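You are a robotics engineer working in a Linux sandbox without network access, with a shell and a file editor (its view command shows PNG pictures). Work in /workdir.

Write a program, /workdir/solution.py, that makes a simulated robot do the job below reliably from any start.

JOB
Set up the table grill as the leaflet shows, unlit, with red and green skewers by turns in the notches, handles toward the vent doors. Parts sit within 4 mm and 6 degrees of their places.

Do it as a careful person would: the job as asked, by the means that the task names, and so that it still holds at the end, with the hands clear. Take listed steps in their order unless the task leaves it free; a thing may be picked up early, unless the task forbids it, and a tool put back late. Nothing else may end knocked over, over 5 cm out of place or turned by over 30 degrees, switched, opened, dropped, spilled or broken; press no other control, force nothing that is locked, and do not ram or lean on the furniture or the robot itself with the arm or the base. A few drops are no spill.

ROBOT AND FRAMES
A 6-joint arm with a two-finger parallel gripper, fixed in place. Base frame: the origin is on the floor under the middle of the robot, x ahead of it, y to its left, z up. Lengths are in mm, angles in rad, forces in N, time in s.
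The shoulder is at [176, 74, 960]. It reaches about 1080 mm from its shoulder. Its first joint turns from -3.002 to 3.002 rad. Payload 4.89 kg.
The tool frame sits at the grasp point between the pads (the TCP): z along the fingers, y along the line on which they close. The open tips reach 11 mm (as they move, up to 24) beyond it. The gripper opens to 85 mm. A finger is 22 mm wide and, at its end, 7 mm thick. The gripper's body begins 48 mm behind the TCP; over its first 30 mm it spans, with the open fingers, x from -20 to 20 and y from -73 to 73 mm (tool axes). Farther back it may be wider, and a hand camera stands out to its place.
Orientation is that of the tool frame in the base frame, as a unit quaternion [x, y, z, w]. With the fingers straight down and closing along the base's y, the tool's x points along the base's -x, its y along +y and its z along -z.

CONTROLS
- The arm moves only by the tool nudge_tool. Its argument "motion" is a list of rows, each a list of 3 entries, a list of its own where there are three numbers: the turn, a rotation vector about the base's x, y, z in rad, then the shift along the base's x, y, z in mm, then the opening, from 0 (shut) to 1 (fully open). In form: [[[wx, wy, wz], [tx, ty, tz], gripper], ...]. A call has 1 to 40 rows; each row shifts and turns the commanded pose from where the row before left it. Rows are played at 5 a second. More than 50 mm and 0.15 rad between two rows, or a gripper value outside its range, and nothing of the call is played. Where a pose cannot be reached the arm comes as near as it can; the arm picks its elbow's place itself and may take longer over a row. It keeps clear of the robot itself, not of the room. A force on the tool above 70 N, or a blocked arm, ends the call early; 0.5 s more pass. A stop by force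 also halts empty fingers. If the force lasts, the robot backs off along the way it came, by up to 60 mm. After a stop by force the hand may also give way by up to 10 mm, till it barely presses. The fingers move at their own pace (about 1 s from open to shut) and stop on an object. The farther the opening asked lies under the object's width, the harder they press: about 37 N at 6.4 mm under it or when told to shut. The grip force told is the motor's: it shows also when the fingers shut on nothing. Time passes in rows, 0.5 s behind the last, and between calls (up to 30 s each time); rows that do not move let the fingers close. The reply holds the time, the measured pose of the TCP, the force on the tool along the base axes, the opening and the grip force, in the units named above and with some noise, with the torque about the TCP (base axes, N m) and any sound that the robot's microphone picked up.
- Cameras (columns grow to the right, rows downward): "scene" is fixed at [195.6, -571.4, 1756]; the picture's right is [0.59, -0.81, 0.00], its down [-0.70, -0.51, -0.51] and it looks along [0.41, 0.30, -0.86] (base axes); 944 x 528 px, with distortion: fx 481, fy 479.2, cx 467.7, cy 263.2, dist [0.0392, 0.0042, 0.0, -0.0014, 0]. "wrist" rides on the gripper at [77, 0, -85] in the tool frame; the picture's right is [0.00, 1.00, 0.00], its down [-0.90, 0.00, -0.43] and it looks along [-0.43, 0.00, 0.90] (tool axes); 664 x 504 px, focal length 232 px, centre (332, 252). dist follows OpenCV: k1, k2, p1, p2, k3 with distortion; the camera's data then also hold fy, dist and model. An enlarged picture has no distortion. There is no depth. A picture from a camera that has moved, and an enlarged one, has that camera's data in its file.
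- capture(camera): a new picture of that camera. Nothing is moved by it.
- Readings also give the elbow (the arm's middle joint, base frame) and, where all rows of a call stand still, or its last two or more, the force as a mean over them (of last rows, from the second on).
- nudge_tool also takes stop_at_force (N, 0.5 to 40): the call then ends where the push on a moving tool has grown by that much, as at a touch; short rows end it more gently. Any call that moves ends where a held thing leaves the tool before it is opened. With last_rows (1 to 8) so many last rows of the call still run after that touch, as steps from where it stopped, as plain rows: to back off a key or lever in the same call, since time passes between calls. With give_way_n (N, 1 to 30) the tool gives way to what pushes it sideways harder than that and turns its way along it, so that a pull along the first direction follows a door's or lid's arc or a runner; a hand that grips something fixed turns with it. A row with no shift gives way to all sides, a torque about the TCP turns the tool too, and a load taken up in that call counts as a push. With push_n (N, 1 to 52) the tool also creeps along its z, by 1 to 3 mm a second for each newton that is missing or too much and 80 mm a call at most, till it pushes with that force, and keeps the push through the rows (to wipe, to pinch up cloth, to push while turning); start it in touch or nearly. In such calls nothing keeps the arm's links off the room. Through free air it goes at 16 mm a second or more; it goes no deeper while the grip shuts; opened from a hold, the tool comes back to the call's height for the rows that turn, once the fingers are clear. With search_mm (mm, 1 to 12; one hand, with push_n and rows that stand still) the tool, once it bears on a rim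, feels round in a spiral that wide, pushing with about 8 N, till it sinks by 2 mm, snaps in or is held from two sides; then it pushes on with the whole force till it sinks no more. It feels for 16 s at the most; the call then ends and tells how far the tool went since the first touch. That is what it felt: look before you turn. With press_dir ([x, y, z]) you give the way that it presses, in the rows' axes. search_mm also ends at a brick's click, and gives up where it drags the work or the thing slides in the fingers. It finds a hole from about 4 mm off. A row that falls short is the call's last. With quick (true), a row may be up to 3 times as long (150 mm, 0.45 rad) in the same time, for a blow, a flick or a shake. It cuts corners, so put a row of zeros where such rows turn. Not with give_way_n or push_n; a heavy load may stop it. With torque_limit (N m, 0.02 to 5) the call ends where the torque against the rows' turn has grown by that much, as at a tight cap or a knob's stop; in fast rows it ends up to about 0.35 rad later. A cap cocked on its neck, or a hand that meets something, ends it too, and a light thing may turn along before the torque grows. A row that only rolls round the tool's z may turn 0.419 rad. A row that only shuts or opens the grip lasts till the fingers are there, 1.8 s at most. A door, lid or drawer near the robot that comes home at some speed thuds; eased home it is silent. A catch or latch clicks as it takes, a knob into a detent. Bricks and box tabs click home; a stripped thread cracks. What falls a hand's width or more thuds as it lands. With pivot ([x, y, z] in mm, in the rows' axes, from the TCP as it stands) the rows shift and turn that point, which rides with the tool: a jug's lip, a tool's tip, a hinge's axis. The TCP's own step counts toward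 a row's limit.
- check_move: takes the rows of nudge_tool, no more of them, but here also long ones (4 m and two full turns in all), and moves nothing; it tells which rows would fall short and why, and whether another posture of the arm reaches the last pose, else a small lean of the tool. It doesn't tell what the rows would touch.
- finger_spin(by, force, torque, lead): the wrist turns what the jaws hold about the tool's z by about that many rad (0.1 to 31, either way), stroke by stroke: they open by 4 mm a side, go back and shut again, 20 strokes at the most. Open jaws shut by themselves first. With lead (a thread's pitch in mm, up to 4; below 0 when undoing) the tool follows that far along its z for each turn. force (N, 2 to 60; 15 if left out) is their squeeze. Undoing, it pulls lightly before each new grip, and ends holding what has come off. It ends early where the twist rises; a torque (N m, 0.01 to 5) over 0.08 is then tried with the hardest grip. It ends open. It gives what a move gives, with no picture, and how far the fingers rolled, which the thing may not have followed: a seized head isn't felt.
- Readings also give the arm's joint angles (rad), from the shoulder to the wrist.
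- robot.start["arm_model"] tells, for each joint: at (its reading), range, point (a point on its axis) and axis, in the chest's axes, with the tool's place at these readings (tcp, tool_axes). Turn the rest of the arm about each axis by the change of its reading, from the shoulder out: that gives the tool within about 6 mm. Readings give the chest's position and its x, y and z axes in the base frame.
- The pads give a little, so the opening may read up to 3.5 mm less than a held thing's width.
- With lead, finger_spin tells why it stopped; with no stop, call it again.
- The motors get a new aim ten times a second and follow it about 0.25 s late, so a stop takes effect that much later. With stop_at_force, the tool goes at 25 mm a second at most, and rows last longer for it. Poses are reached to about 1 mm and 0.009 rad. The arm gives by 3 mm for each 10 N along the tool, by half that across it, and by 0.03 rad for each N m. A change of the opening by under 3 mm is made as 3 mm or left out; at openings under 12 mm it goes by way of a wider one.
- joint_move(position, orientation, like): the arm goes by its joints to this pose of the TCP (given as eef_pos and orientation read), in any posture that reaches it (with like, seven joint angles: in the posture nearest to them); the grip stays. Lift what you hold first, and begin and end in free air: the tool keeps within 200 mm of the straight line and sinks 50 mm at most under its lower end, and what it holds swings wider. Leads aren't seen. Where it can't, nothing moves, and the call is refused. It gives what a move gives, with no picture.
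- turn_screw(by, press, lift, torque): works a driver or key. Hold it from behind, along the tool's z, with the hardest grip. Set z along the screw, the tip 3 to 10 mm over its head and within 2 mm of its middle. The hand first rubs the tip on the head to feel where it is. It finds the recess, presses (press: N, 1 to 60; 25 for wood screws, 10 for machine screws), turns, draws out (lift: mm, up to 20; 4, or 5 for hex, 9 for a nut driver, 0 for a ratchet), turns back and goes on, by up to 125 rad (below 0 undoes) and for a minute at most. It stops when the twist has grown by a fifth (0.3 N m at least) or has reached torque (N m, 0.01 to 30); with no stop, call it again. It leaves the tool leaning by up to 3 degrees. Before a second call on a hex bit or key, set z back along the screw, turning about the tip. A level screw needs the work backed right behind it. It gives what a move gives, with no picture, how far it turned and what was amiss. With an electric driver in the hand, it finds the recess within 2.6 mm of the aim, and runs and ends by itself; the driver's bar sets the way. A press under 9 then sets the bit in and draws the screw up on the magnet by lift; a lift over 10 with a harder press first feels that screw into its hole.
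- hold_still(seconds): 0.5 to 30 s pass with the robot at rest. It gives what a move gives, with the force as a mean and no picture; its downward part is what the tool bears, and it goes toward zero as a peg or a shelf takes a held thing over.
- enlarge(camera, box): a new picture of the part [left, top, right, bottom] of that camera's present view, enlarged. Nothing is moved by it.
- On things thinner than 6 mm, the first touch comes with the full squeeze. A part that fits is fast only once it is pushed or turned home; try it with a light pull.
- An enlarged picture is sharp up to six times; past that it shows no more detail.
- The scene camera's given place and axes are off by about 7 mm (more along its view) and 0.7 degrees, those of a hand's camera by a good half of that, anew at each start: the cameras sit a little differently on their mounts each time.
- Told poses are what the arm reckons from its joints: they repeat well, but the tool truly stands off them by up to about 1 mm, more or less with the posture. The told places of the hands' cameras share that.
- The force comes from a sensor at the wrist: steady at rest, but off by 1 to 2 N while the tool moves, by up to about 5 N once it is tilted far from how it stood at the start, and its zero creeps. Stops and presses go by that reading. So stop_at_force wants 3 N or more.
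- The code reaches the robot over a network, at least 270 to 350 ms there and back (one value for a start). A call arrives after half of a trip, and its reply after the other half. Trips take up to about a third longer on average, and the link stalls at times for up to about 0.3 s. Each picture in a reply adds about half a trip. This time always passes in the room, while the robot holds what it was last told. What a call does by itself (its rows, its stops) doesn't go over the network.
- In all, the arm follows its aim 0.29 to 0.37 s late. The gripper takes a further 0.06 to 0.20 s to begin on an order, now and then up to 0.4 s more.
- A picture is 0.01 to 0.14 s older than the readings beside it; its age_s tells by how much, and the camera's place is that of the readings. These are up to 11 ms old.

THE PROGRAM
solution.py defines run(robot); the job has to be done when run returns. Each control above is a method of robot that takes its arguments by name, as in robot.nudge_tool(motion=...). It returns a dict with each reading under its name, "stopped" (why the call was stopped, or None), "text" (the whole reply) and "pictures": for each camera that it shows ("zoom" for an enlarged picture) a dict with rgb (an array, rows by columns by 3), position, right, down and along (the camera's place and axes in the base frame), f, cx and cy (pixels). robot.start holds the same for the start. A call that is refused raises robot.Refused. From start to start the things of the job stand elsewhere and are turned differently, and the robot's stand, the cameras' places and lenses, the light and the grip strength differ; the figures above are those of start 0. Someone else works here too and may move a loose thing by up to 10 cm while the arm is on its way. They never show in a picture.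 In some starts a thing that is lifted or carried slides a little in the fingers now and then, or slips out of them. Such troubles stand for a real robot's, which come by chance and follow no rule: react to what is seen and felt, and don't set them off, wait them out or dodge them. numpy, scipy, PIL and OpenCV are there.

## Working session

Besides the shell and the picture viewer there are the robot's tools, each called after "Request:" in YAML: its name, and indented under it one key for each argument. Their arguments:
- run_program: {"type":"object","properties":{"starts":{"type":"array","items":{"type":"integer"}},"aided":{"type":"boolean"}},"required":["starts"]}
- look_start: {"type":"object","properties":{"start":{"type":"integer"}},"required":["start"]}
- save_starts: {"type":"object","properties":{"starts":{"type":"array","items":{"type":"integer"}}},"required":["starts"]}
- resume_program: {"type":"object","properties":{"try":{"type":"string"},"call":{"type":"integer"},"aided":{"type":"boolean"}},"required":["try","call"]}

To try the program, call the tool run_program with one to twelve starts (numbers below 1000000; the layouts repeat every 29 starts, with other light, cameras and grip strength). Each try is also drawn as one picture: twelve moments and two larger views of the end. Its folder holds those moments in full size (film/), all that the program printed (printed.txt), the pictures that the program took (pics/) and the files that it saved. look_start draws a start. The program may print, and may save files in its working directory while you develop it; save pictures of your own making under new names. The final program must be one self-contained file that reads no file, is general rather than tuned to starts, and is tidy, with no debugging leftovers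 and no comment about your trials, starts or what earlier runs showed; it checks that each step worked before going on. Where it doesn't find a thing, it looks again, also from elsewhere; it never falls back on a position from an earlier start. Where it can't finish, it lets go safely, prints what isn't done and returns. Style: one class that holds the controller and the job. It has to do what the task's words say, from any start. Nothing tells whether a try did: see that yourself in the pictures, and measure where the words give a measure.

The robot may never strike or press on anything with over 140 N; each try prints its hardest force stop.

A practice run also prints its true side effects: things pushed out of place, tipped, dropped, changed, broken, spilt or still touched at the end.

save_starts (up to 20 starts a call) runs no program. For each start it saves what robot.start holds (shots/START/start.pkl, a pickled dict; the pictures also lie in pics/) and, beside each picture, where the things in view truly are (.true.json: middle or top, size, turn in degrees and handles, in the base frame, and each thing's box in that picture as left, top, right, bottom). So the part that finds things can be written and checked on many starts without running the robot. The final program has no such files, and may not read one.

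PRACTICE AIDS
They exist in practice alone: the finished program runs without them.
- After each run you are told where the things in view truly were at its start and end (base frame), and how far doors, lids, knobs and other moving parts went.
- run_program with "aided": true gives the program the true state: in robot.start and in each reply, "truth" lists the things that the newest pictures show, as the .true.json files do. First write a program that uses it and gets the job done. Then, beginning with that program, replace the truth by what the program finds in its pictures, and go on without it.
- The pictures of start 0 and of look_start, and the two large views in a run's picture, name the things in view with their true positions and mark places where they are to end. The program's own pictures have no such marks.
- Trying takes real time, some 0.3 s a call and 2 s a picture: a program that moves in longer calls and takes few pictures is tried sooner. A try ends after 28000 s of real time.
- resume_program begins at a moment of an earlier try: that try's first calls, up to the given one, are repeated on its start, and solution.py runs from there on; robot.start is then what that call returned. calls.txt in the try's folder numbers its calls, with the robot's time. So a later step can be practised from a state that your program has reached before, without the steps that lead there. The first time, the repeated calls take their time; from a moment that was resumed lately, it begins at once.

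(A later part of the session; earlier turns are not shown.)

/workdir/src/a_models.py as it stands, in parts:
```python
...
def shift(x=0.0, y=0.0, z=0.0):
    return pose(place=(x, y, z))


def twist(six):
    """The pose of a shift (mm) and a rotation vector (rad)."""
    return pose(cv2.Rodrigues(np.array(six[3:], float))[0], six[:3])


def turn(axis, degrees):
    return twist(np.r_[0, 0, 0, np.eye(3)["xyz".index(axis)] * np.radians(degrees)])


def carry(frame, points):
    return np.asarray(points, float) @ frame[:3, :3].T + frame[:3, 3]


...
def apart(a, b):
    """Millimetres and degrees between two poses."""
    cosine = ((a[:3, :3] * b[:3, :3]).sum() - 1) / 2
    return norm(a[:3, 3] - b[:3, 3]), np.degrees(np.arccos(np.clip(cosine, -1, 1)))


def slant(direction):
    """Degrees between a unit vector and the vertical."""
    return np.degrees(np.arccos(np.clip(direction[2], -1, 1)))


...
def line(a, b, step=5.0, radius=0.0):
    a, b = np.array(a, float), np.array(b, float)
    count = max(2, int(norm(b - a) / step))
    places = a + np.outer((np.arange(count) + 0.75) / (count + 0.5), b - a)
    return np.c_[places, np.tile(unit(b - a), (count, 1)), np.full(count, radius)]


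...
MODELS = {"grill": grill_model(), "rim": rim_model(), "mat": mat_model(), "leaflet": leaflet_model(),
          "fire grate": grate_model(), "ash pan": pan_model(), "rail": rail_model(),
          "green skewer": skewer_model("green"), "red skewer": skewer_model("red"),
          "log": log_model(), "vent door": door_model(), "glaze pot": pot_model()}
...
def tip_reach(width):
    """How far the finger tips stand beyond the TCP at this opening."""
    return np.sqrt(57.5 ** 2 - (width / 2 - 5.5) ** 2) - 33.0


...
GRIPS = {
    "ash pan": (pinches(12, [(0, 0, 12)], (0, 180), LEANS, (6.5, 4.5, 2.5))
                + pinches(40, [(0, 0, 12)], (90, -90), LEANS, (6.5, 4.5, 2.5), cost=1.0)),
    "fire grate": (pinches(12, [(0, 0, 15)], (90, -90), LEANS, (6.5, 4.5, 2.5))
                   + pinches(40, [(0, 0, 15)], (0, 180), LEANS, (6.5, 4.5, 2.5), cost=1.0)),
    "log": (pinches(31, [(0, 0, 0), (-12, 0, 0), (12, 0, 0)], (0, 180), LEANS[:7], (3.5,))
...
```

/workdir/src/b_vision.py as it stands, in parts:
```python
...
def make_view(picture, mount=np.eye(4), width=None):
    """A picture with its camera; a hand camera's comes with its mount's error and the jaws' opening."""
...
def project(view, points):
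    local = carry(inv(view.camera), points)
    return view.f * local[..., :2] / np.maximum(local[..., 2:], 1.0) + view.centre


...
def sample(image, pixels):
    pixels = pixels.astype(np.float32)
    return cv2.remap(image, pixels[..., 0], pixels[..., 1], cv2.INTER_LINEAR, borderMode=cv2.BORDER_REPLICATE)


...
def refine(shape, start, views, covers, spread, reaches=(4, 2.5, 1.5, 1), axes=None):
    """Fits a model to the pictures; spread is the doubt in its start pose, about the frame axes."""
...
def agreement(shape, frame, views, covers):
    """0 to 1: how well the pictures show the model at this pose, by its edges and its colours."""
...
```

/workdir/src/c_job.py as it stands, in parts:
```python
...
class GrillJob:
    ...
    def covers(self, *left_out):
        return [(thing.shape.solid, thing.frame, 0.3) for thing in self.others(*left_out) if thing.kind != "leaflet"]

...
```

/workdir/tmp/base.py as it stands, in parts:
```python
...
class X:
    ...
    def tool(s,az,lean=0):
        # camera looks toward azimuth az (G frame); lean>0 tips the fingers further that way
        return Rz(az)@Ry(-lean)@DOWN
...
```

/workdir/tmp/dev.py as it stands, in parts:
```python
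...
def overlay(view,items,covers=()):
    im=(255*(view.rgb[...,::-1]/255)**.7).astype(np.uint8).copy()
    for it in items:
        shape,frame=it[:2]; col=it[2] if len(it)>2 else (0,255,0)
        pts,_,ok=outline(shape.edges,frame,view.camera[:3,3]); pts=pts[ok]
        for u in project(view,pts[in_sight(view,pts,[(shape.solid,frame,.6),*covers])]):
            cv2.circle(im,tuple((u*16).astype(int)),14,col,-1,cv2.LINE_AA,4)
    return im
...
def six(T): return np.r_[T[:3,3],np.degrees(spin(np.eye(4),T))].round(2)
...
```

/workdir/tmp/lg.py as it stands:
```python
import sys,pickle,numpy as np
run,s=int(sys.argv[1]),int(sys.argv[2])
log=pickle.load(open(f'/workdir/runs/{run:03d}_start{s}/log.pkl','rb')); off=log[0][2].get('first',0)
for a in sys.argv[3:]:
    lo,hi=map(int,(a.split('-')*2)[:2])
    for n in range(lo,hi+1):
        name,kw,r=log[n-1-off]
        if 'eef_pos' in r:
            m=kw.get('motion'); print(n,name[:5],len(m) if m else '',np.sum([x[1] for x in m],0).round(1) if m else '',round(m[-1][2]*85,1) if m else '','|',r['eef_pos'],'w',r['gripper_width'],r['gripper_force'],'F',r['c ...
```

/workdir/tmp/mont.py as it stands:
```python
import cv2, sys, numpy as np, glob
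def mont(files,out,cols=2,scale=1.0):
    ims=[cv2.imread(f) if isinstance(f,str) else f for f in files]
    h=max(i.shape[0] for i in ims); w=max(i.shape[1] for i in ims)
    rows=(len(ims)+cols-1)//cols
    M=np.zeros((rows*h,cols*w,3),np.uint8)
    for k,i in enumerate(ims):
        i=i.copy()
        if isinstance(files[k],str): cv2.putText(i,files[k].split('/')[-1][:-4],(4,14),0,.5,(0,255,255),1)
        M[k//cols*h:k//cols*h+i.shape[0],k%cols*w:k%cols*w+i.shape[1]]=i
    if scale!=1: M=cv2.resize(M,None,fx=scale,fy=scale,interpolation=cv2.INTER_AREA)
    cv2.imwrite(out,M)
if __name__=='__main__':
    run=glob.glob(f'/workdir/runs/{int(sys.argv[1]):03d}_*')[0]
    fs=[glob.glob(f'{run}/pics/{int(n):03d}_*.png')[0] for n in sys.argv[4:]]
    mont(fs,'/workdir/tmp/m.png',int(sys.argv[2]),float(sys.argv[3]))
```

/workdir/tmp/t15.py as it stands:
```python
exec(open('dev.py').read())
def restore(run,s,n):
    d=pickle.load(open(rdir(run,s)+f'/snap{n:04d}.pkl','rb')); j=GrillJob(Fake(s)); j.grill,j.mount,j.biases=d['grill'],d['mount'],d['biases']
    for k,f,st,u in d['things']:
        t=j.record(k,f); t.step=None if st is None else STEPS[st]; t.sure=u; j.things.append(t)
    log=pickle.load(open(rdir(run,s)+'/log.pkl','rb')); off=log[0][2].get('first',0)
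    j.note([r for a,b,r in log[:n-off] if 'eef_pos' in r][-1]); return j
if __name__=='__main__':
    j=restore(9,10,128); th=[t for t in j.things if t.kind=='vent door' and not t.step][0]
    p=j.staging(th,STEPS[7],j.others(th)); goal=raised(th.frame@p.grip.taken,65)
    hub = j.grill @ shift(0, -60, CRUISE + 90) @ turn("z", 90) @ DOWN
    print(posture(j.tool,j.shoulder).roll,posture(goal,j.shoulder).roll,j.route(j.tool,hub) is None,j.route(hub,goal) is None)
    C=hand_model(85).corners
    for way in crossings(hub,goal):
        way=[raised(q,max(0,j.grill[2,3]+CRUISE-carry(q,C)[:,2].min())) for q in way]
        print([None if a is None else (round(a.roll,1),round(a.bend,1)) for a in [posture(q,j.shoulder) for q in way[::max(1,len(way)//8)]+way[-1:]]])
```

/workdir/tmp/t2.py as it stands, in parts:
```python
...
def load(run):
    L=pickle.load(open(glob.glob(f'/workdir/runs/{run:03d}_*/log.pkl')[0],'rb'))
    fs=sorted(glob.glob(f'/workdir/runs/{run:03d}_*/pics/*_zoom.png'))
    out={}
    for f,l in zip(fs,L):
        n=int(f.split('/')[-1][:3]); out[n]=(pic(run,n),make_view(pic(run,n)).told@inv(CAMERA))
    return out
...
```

```bash
cd /workdir/tmp && python3 lg.py 16 4 185-191 196-199 | cut -c1-150; python3 - <<'EOF'
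import pickle
log=pickle.load(open('/workdir/runs/016_start4/log.pkl','rb')); print(log[190][2]['stopped']); print(log[198][2]['stopped'])
EOF
sed -n '/INSTALL vent/,$p' ../runs/016_start0/dev.txt | cut -c1-140 | grep -vE "INSTALL|picked" | tr -s ' ' | head -70
```

```text
185 nudge 2 [ 2.  -1.1  1. ] 0.0 | [660.4, -69.7, 876.8] w 15.8 37.8 F [0.4, -0.3, -0.8] [0.05, 0.0, 0.01] 
186 nudge 2 [ 7.2 -7.7 -2.5] 0.0 | [667.3, -76.7, 873.7] w 15.8 37.6 F [-0.7, 2.1, -0.5] [0.07, 0.04, -0.03] 
187 nudge 2 [ 0.3 -0.7  0.6] 0.0 | [667.0, -76.9, 874.0] w 15.8 37.9 F [-4.7, 2.9, -1.6] [0.1, 0.15, 0.1] 
188 nudge 2 [ 0.6 -0.5  0.3] 0.0 | [667.1, -76.9, 874.1] w 15.8 38.1 F [-4.8, 3.1, -1.5] [0.11, 0.14, 0.07] 
189 nudge 2 [ 0.5 -0.5  0.2] 0.0 | [666.9, -77.0, 874.2] w 15.8 38.1 F [-5.3, 6.5, -1.6] [0.17, 0.2, -0.08] 
190 nudge 2 [ 0.7 -0.4  0.1] 0.0 | [667.3, -77.2, 874.6] w 15.8 38.2 F [-9.8, 5.9, -1.0] [0.24, 0.16, 0.02] 
191 nudge 15 [  0.    0.  -41.8] 0.0 | [667.2, -77.2, 874.4] w 15.8 37.7 F [-0.2, 0.1, -0.7] [0.08, 0.02, 0.06] stopped in row 4: the force on the too
196 nudge 2 [ 0.4 -0.1 -0.3] 0.0 | [659.4, -70.1, 877.3] w 15.8 37.9 F [0.5, -1.4, -0.9] [0.17, 0.02, 0.05] 
197 nudge 2 [ 7.9 -6.9 -3.2] 0.0 | [667.5, -76.6, 874.1] w 15.8 37.9 F [-0.3, 0.8, -1.1] [0.04, -0.01, 0.01] 
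198 nudge 2 [-0.2 -0.4  0. ] 0.0 | [667.4, -76.7, 874.1] w 15.8 37.8 F [-0.8, 0.9, -1.2] [0.06, 0.02, 0.07] 
199 nudge 15 [  0.    0.  -41.5] 0.0 | [667.4, -76.5, 837.9] w 15.8 37.3 F [-0.2, -0.4, -1.0] [0.13, 0.01, 0.02] stopped in row 13: the force on the t
stopped in row 4: the force on the tool changed by as much as was asked; the commanded pose now lies on the row's line, as far along as the tool got
stopped in row 13: the force on the tool changed by as much as was asked; the commanded pose now lies on the row's line, as far along as the tool got
[183 t395] locate [-343.45 -97.75 0.74 60.58 -0.19 0.47] 0.69
[187 t406] locate [-412.89 -155.34 0.52 69.67 -15.98 -21.46] 0.74
[187 t406] plan c4.9 w56 lean 26/67 roll 0.7/0.4 in 5.4 out 5.0@66 lift 0 at [-343.45 -97.75 0.74]
[192 t422] approach 0.59 [-0.15 -0.16 -0.35 0.46 0.02 -0.43]
[196 t433] regard 0.54 slide [ 0.26 -0.07 -0.58 -0.36 -1.55 0.27] grill 0.0 [0. 0. 0. 0.]
[198 t438] lower True 25 went [ -0.3 -0.3 -24. ] F [-1.5, -0.8, 1.5] thing [ 313.14 -120.11 1.28 -25.08 24.91 -87.5 ]
[206 t455] locate [ 312.87 -120.58 1.18 -69.91 68.58 -69.79] 0.71
[206 t455] plan c2.0 w16 lean 62/28 roll 0.5/0.3 in 6.0 out 5.0@26 lift 0 at [ 312.87 -120.58 1.18]
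[211 t470] approach 0.75 [-0.47 -0.95 0.05 0.24 0.17 0.23]
[215 t482] regard 0.66 slide [-0.85 0.02 -0.99 0. -1.67 -0.13] grill 0.77 [ 0.5 0.23 -0.18 0.05]
[217 t484] regard 0.7 slide [ 0.48 -0.02 -0.54 -0.01 -0.28 0.05] grill 0.77 [ 0.45 0.02 -0.2 -0.01]
[224 t496] lower True 42.1 went [ -0.1 0.3 -38.6] F [-0.5, 1.0, 0.6] thing [-59.77 -79.55 27.11 0.72 0.06 0.02]
[229 t504] seated vent door 1 True 0.63 [ 0.2 -0.49 0.37 0.81 0.01 0.17]
[229 t504] plan c2.9 w56 lean 46/65 roll 1.4/0.0 in 7.0 out 5.0@66 lift 0 at [-412.89 -155.34 0.52]
[234 t517] approach 0.5 [ 0.04 0.43 -0.09 1.56 -0.32 -0.13]
[238 t528] regard 0.68 slide [ -3.35 -0.01 -1.47 -0.16 -16.77 0.2 ] grill 0.0 [0. 0. 0. 0.]
[240 t533] lower True 25 went [ -0.4 0.2 -18.8] F [0.5, -1.1, -1.7] thing [ 326.29 -142.38 7.2 -38.78 10.39 -28.66]
[248 t550] locate [ 324.88 -146.03 0.8 -88.11 23.21 -23.21] 0.75
[248 t550] plan c2.1 w16 lean 55/35 roll 0.0/0.1 in 6.0 out 5.0@26 lift 0 at [ 324.88 -146.03 0.8 ]
[253 t563] approach 0.73 [-0.28 -0.65 -0.45 -0.11 0.36 0.03]
[257 t573] regard 0.68 slide [ 1.15 0.09 -2.15 -0.11 0.63 -0.07] grill 0.72 [ 0.01 0.49 -0.25 0.04]
[259 t575] regard 0.65 slide [ 0.08 -0.03 -0.12 -0.02 0.12 0.04] grill 0.78 [-0.16 0.42 -0.16 0.09]
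[266 t588] lower True 41.4 went [ 0.1 -0.6 -38.7] F [-0.1, 0.7, 0.9] thing [ 59.97 -79.92 26.19 0.35 0.05 0.09]
[271 t595] seated vent door 1 True 0.58 [0.12 0.7 0.61 2.22 0.02 0.03]
[271 t595] plan c4.8 w12 lean 14/0 roll -1.4/-1.4 in 4.5 out 3.8@22 lift 0 at [ -0.2 -128.57 -0. ]
[276 t609] approach 0.79 [ 0.5 0.77 -0.02 0.09 0.09 -0.06]
[280 t617] regard 0.72 slide [-0.31 0.03 -0. 0.08 0.3 -0.04] grill 0.69 [ 0.79 0.25 -0.02 0.08]
[282 t619] regard 0.72 slide [-0.02 -0.03 -0.03 0.11 0.08 -0.02] grill 0.68 [0.81 0.14 0.09 0.09]
[289 t630] lower True 14.7 went [ -0.4 -0.1 -12. ] F [0.5, 0.9, -0.1] thing [ 1. 47.3 100.79 0.39 -0.21 0.28]
[294 t638] seated rail 1 True 0.67 [ 0.4 0.59 0.04 0.01 0.01 -0.08]
[294 t638] plan c3.0 w12 lean 0/0 roll -1.4/-1.4 in 7.0 out 3.8@22 lift 0 at [ -0.15 -168.76 -0. ]
[299 t649] approach 0.85 [ 0.46 0.93 -0.06 0.4 0.15 -0.17]
[303 t655] regard 0.73 slide [-0.04 -0.08 -0.48 0.07 0.61 -0.01] grill 0.66 [ 0.18 0.01 -0.27 -0.08]
[305 t657] regard 0.76 slide [ 0.03 -0.02 -0.05 0.14 -0.01 0. ] grill 0.65 [ 0.29 -0.05 -0.11 0.01]
[312 t669] lower True 15.5 went [ -0.2 0.5 -12.7] F [0.5, 0.2, -0.7] thing [ -0.02 -46.69 100.66 0.02 -0.15 0.07]
[317 t676] seated rail 1 True 0.69 [-0.52 -0.33 0.02 0.01 0.02 0.09]
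[317 t676] plan c1.8 w46 lean 0/0 roll 0.2/0.1 in 7.0 out 5.0@56 lift 0 at [-221.78 -155.18 -0. ]
[322 t688] approach 0.66 [ 1.14 -0.63 0.4 -0.48 -0.21 0.3 ]
[326 t699] regard 0.64 slide [-0.64 -0.03 1.33 0.49 -0.46 0.01] grill 0.57 [ 0.47 0.02 -0.11 0.18]
[328 t701] regard 0.64 slide [-0.05 -0.05 -0.01 0.31 -0.08 -0. ] grill 0.59 [ 0.49 0.1 -0.06 0.15]
[335 t713] lower True 25.4 went [ 0. -0.1 -23.1] F [0.5, 0.0, -0.4] thing [ -0.63 107.23 65.94 -0.45 0.15 -59.52]
[340 t720] seated glaze pot 1 True 0.7 [-0.96 0.47 0.03 0. 0.02 -0.77]
[340 t720] plan c2.0 w9 lean 0/0 roll -0.2/0.3 in 5.6 out 5.0@19 lift 0 at [222.75 57.73 10. ]
[345 t732] approach 0.83 [ 0.21 1.4 -0.67 -0.97 0.08 0.35]
[349 t739] regard 0.83 slide [ 0. 0. 0. -0. 0. 0.] grill 0.65 [ 0.48 -0.05 0.02 0.01]
[356 t750] lower False 19.3 went [ 0.4 0.4 -19. ] F [1.3, 1.0, -0.2] thing [-94.23 0.5 113.99 0.42 0.18 -0.14]
[361 t757] seated red skewer 1 True 0.65 [ 0.94 0.36 0.03 -0.02 0. -0.36]
[361 t757] plan c2.0 w9 lean 0/0 roll -0.3/0.2 in 5.6 out 5.0@19 lift 0 at [318.48 58.16 10. ]
[366 t769] approach 0.65 [ 0.14 1.1 -0.16 -0.42 -0.1 0.29]
[370 t778] regard 0.65 slide [ 0. 0. 0. -0. 0. 0.] grill 0.64 [ 0.14 0. -0.12 0.01]
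[377 t788] lower False 18.9 went [ 0.3 -0.3 -16.6] F [-0.9, 1.0, 2.3] thing [-56.29 -0.54 115.8 0.39 -0.34 -0.14]
[382 t796] seated green skewer 1 True 0.64 [ 0.09 -0.51 0.03 -0. -0. -0.1 ]
[382 t796] plan c2.0 w9 lean 0/0 roll -0.3/0.2 in 5.6 out 5.0@19 lift 0 at [269.99 57.66 10. ]
[387 t807] approach 0.81 [ 0.85 1.65 -0.55 -0.79 0.02 -0.04]
[391 t815] regard 0.81 slide [ 0. 0. 0. -0. 0. 0.] grill 0.6 [ 0.63 -0.18 -0.03 -0.02]
[398 t826] lower True 19.6 went [ -0.2 0.4 -17.2] F [0.3, 0.5, -0.4] thing [-18.8 -0.53 115.22 -0.06 -0.15 0.27]
[403 t833] seated red skewer 1 True 0.62 [ 0.91 -0.65 0.03 -0.02 -0. -0.47]
[403 t833] plan c2.0 w9 lean 0/0 roll -0.4/0.1 in 5.6 out 5.0@19 lift 0 at [366.26 58.17 10. ]
[408 t845] approach 0.66 [ 0.28 1.04 -0.22 -0.53 0.05 0.14]
[412 t853] regard 0.66 slide [ 0. 0. 0. -0. 0. 0.] grill 0.61 [-0.23 -0.09 0. -0.04]
[419 t864] lower True 19.2 went [ 0.1 -0.2 -17. ] F [0.3, 0.3, 0.3] thing [ 19.45 -0.07 115.46 0.17 0.19 -0.5 ]
[424 t871] seated green skewer 1 True 0.66 [ 0.52 0.52 0.02 -0.02 -0. -0.36]
[424 t871] swing 3.1 [164.63 105.82 10. 0. 0. 3.81] [164.63 105.82 10. 0. 0. 28.81] lean 10
[426 t878] approach 0.0 [ 0. 0. 0. 0. 0. -0.]
[426 t878] SETBACK the red skewer has moved
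[430 t887] locate [164.41 108.95 10. 0. 0. 3.95] 0.63
[430 t887] swing 3.0 [164.41 108.95 10. 0. 0. 3.95] [164.41 108.95 10. 0. 0. 28.95] lean 10
[432 t896] approach 0.0 [-0. 0. 0. 0. 0. -0.]
[432 t896] SETBACK the red skewer has moved
[436 t905] locate [164.35 109.2 10. 0. 0. 3.95] 0.62
```

```bash
cd /workdir/tmp && cat > sh.py <<'EOF'
# sh.py RUN S COLS SCALE calls/a-b ... -> m.png
import sys,glob,pickle
from mont import mont
def callpics(run,s):
    d=f'/workdir/runs/{run:03d}_start{s}'
    log=pickle.load(open(d+'/log.pkl','rb'))
    off=log[0][2].get('first',0) if log else 0
    calls=[i+1+off for i,(n,k,r) in enumerate(log) if n in('capture','enlarge')]
    files=[f for f in sorted(glob.glob(d+'/pics/*.png'),key=lambda f:int(f.split('/')[-1].split('_')[0])) if not f.split('/')[-1].startswith('000')][-len(calls):]
    return dict(zip(calls,files))
if __name__=='__main__':
    run,s,cols,scale=int(sys.argv[1]),int(sys.argv[2]),int(sys.argv[3]),float(sys.argv[4]); M=callpics(run,s); out=[]
    for a in sys.argv[5:]:
        lo,hi=(a.split('-')*2)[:2]; out+=[(n,f) for n,f in M.items() if int(lo)<=n<=int(hi)]
    print([n for n,f in out]); mont([f for n,f in out],'/workdir/tmp/m.png',cols,scale)
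EOF
cat >> dev.py <<'EOF'
from sh import callpics
def cpic(run,s,n):
    f=callpics(run,s)[n]; c=json.load(open(f[:-4]+'.json')); c['rgb']=cv2.imread(f)[...,::-1]; return c
EOF
cat > t18.py <<'EOF'
exec(open('t15.py').read().split("if __name__")[0])
ims=[]
for s,snap,ns,lean in ((4,167,(180,182,184,193,195,201,203,205,214,216),35),(0,202,(215,217),28),(0,244,(257,259),35)):
  j=restore(16,s,snap); sh=MODELS['vent door']; j.things=[t for t in j.things if t.step or t.kind=='grill']; cov=j.covers()
  for n in ns:
    v=make_view(cpic(16,s,n),j.mount,15.8); pads=v.tool@shift(z=tip_reach(16)-6)
    gs=[g for g in GRIPS['vent door'] if abs(slant(-g.held[:3,2])-lean)<1]
    g=min(gs,key=lambda g:apart(v.tool@inv(g.held),j.grill)[1]+g.cost*.01); nom=v.tool@inv(g.held)
    out=[]
    for x,z,a in ((0,0,0),(0,0,3),(0,0,-3)):
        st=pads@shift(x,0,z)@turn('y',a)@inv(pads)@nom
        f=refine(sh,st,[v],cov,(2,.3,2,.5,3,.5),axes=pads); out.append(f"{six(inv(pads)@f@inv(nom)@pads)[[0,2,4]]} {agreement(sh,f,[v],cov):.2f}")
    print(s,n,*out)
    if n in (182,184): 
        f=refine(sh,nom,[v],cov,(2,.3,2,.5,3,.5),axes=pads)
        c=project(v,carry(nom,sh.middle)).astype(int); ims.append(cv2.resize(overlay(v,[(sh,f)],cov)[max(0,c[1]-110):max(0,c[1]-110)+260,c[0]-150:c[0]+150],None,fx=2.2,fy=2.2,interpolation=cv2.INTER_CUBIC))
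cv2.imwrite('m.png',np.hstack(ims))
EOF
OMP_NUM_THREADS=1 python3 t18.py
```

```text
4 180 [ 1.12 -1.1  -2.06] 0.71 [-0.43 -1.31  0.37] 0.69 [ 1.17 -1.13 -2.12] 0.71
4 182 [-0.66 -0.33  4.21] 0.65 [-0.68 -0.33  4.3 ] 0.65 [-0.29 -1.3   0.13] 0.71
4 184 [-1.34 -0.13  5.41] 0.66 [-1.86  0.03  6.17] 0.67 [ 1.12 -1.01 -2.01] 0.74
4 193 [-0.37 -1.28  0.28] 0.71 [-0.42 -1.23  0.34] 0.71 [-0.33 -1.3   0.23] 0.71
4 195 [-0.75 -0.39  3.73] 0.67 [-0.84 -0.33  3.88] 0.68 [-0.13 -1.62  0.14] 0.70
4 201 [-0.31 -1.27  0.2 ] 0.71 [-0.37 -1.23  0.31] 0.71 [-0.24 -1.33  0.12] 0.71
4 203 [ 1.04 -0.92 -2.07] 0.73 [-1.91 -0.27  7.75] 0.61 [ 1.08 -0.95 -2.12] 0.74
4 205 [-0.86 -0.33  4.12] 0.67 [-0.86 -0.31  4.11] 0.67 [-0.31 -1.34  0.3 ] 0.69
4 214 [-0.22 -1.5   0.08] 0.73 [-0.28 -1.44  0.16] 0.73 [-0.17 -1.54  0.04] 0.73
4 216 [-0.34 -1.39  0.23] 0.69 [-1.91 -0.31  7.83] 0.60 [ 1.14 -1.   -2.19] 0.72
0 215 [-0.85 -0.99 -1.67] 0.66 [-1.41  0.3   1.57] 0.51 [-0.81 -1.02 -1.72] 0.67
0 217 [-1.13 -0.02  0.78] 0.62 [-1.34  0.28  0.92] 0.62 [-0.93 -0.35  0.64] 0.61
0 257 [ 1.15 -2.15  0.63] 0.68 [ 1.11 -2.13  0.67] 0.68 [ 1.2  -2.18  0.57] 0.68
0 259 [ 1.11 -2.13  0.83] 0.65 [ 1.08 -2.11  0.89] 0.65 [ 1.14 -2.16  0.79] 0.65
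```

View /workdir/tmp/m.png

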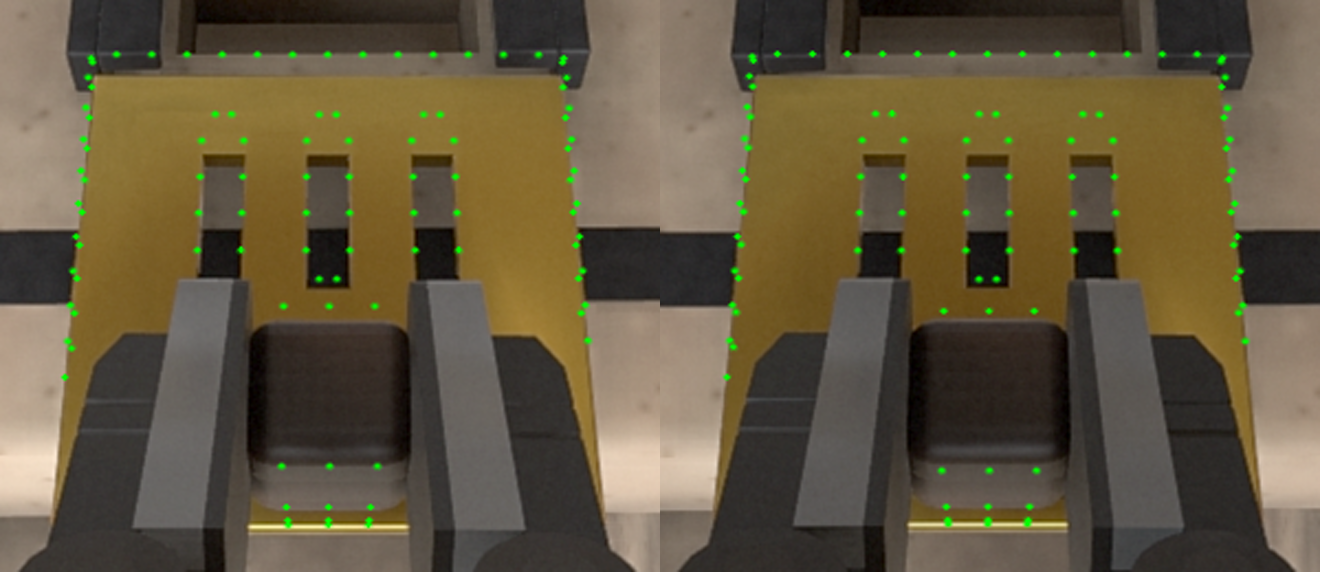

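```bash
cd /workdir/tmp && cat > t19.py <<'EOF'
exec(open('t15.py').read().split("if __name__")[0])
j=restore(16,4,167); sh=MODELS['vent door']; j.things=[t for t in j.things if t.step or t.kind in('grill','mat')]
M=callpics(16,4); ns=[n for n in M if 167<n<176]; print(ns)
vs=[make_view(cpic(16,4,n),j.mount,85) for n in ns]
f=j.grill@twist([241.02,-149.09,1.34,*np.radians([-90.94,-1.05,.81])]); f=refine(sh,f,vs,[],(2,2,2,3,3,3)); print(six(inv(j.grill)@f))
def rect(v,f,y,k=7):
    xs,zs=np.meshgrid(np.arange(-32*k,32*k)/k,np.arange(60*k,-5*k,-1)/k); p=project(v,carry(f,np.stack([xs,0*xs+y,zs],-1)))
    im=sample((255*(v.rgb[...,::-1]/255)**.7).astype(np.uint8),p).copy()
    for z in range(0,60,5): cv2.line(im,(0,(60-z)*k),(12,(60-z)*k),(0,255,0)); cv2.putText(im,str(z),(13,(60-z)*k+4),0,.35,(0,255,0)); cv2.line(im,(32*k-3,(60-z)*k),(32*k+3,(60-z)*k),(0,255,0))
    for x in range(-30,31,2): cv2.line(im,((32+x)*k,40*k),((32+x)*k,40*k+(8 if x%10==0 else 3)),(0,0,255))
    return im
cv2.imwrite('m.png',np.vstack([np.hstack([rect(v,f,y) for v in vs]) for y in (-1.5,-21.5)]))
EOF
OMP_NUM_THREADS=1 python3 t19.py
```

```text
[169, 171, 173]
[ 240.98 -149.25    1.4   -90.74   -0.95    0.6 ]
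```

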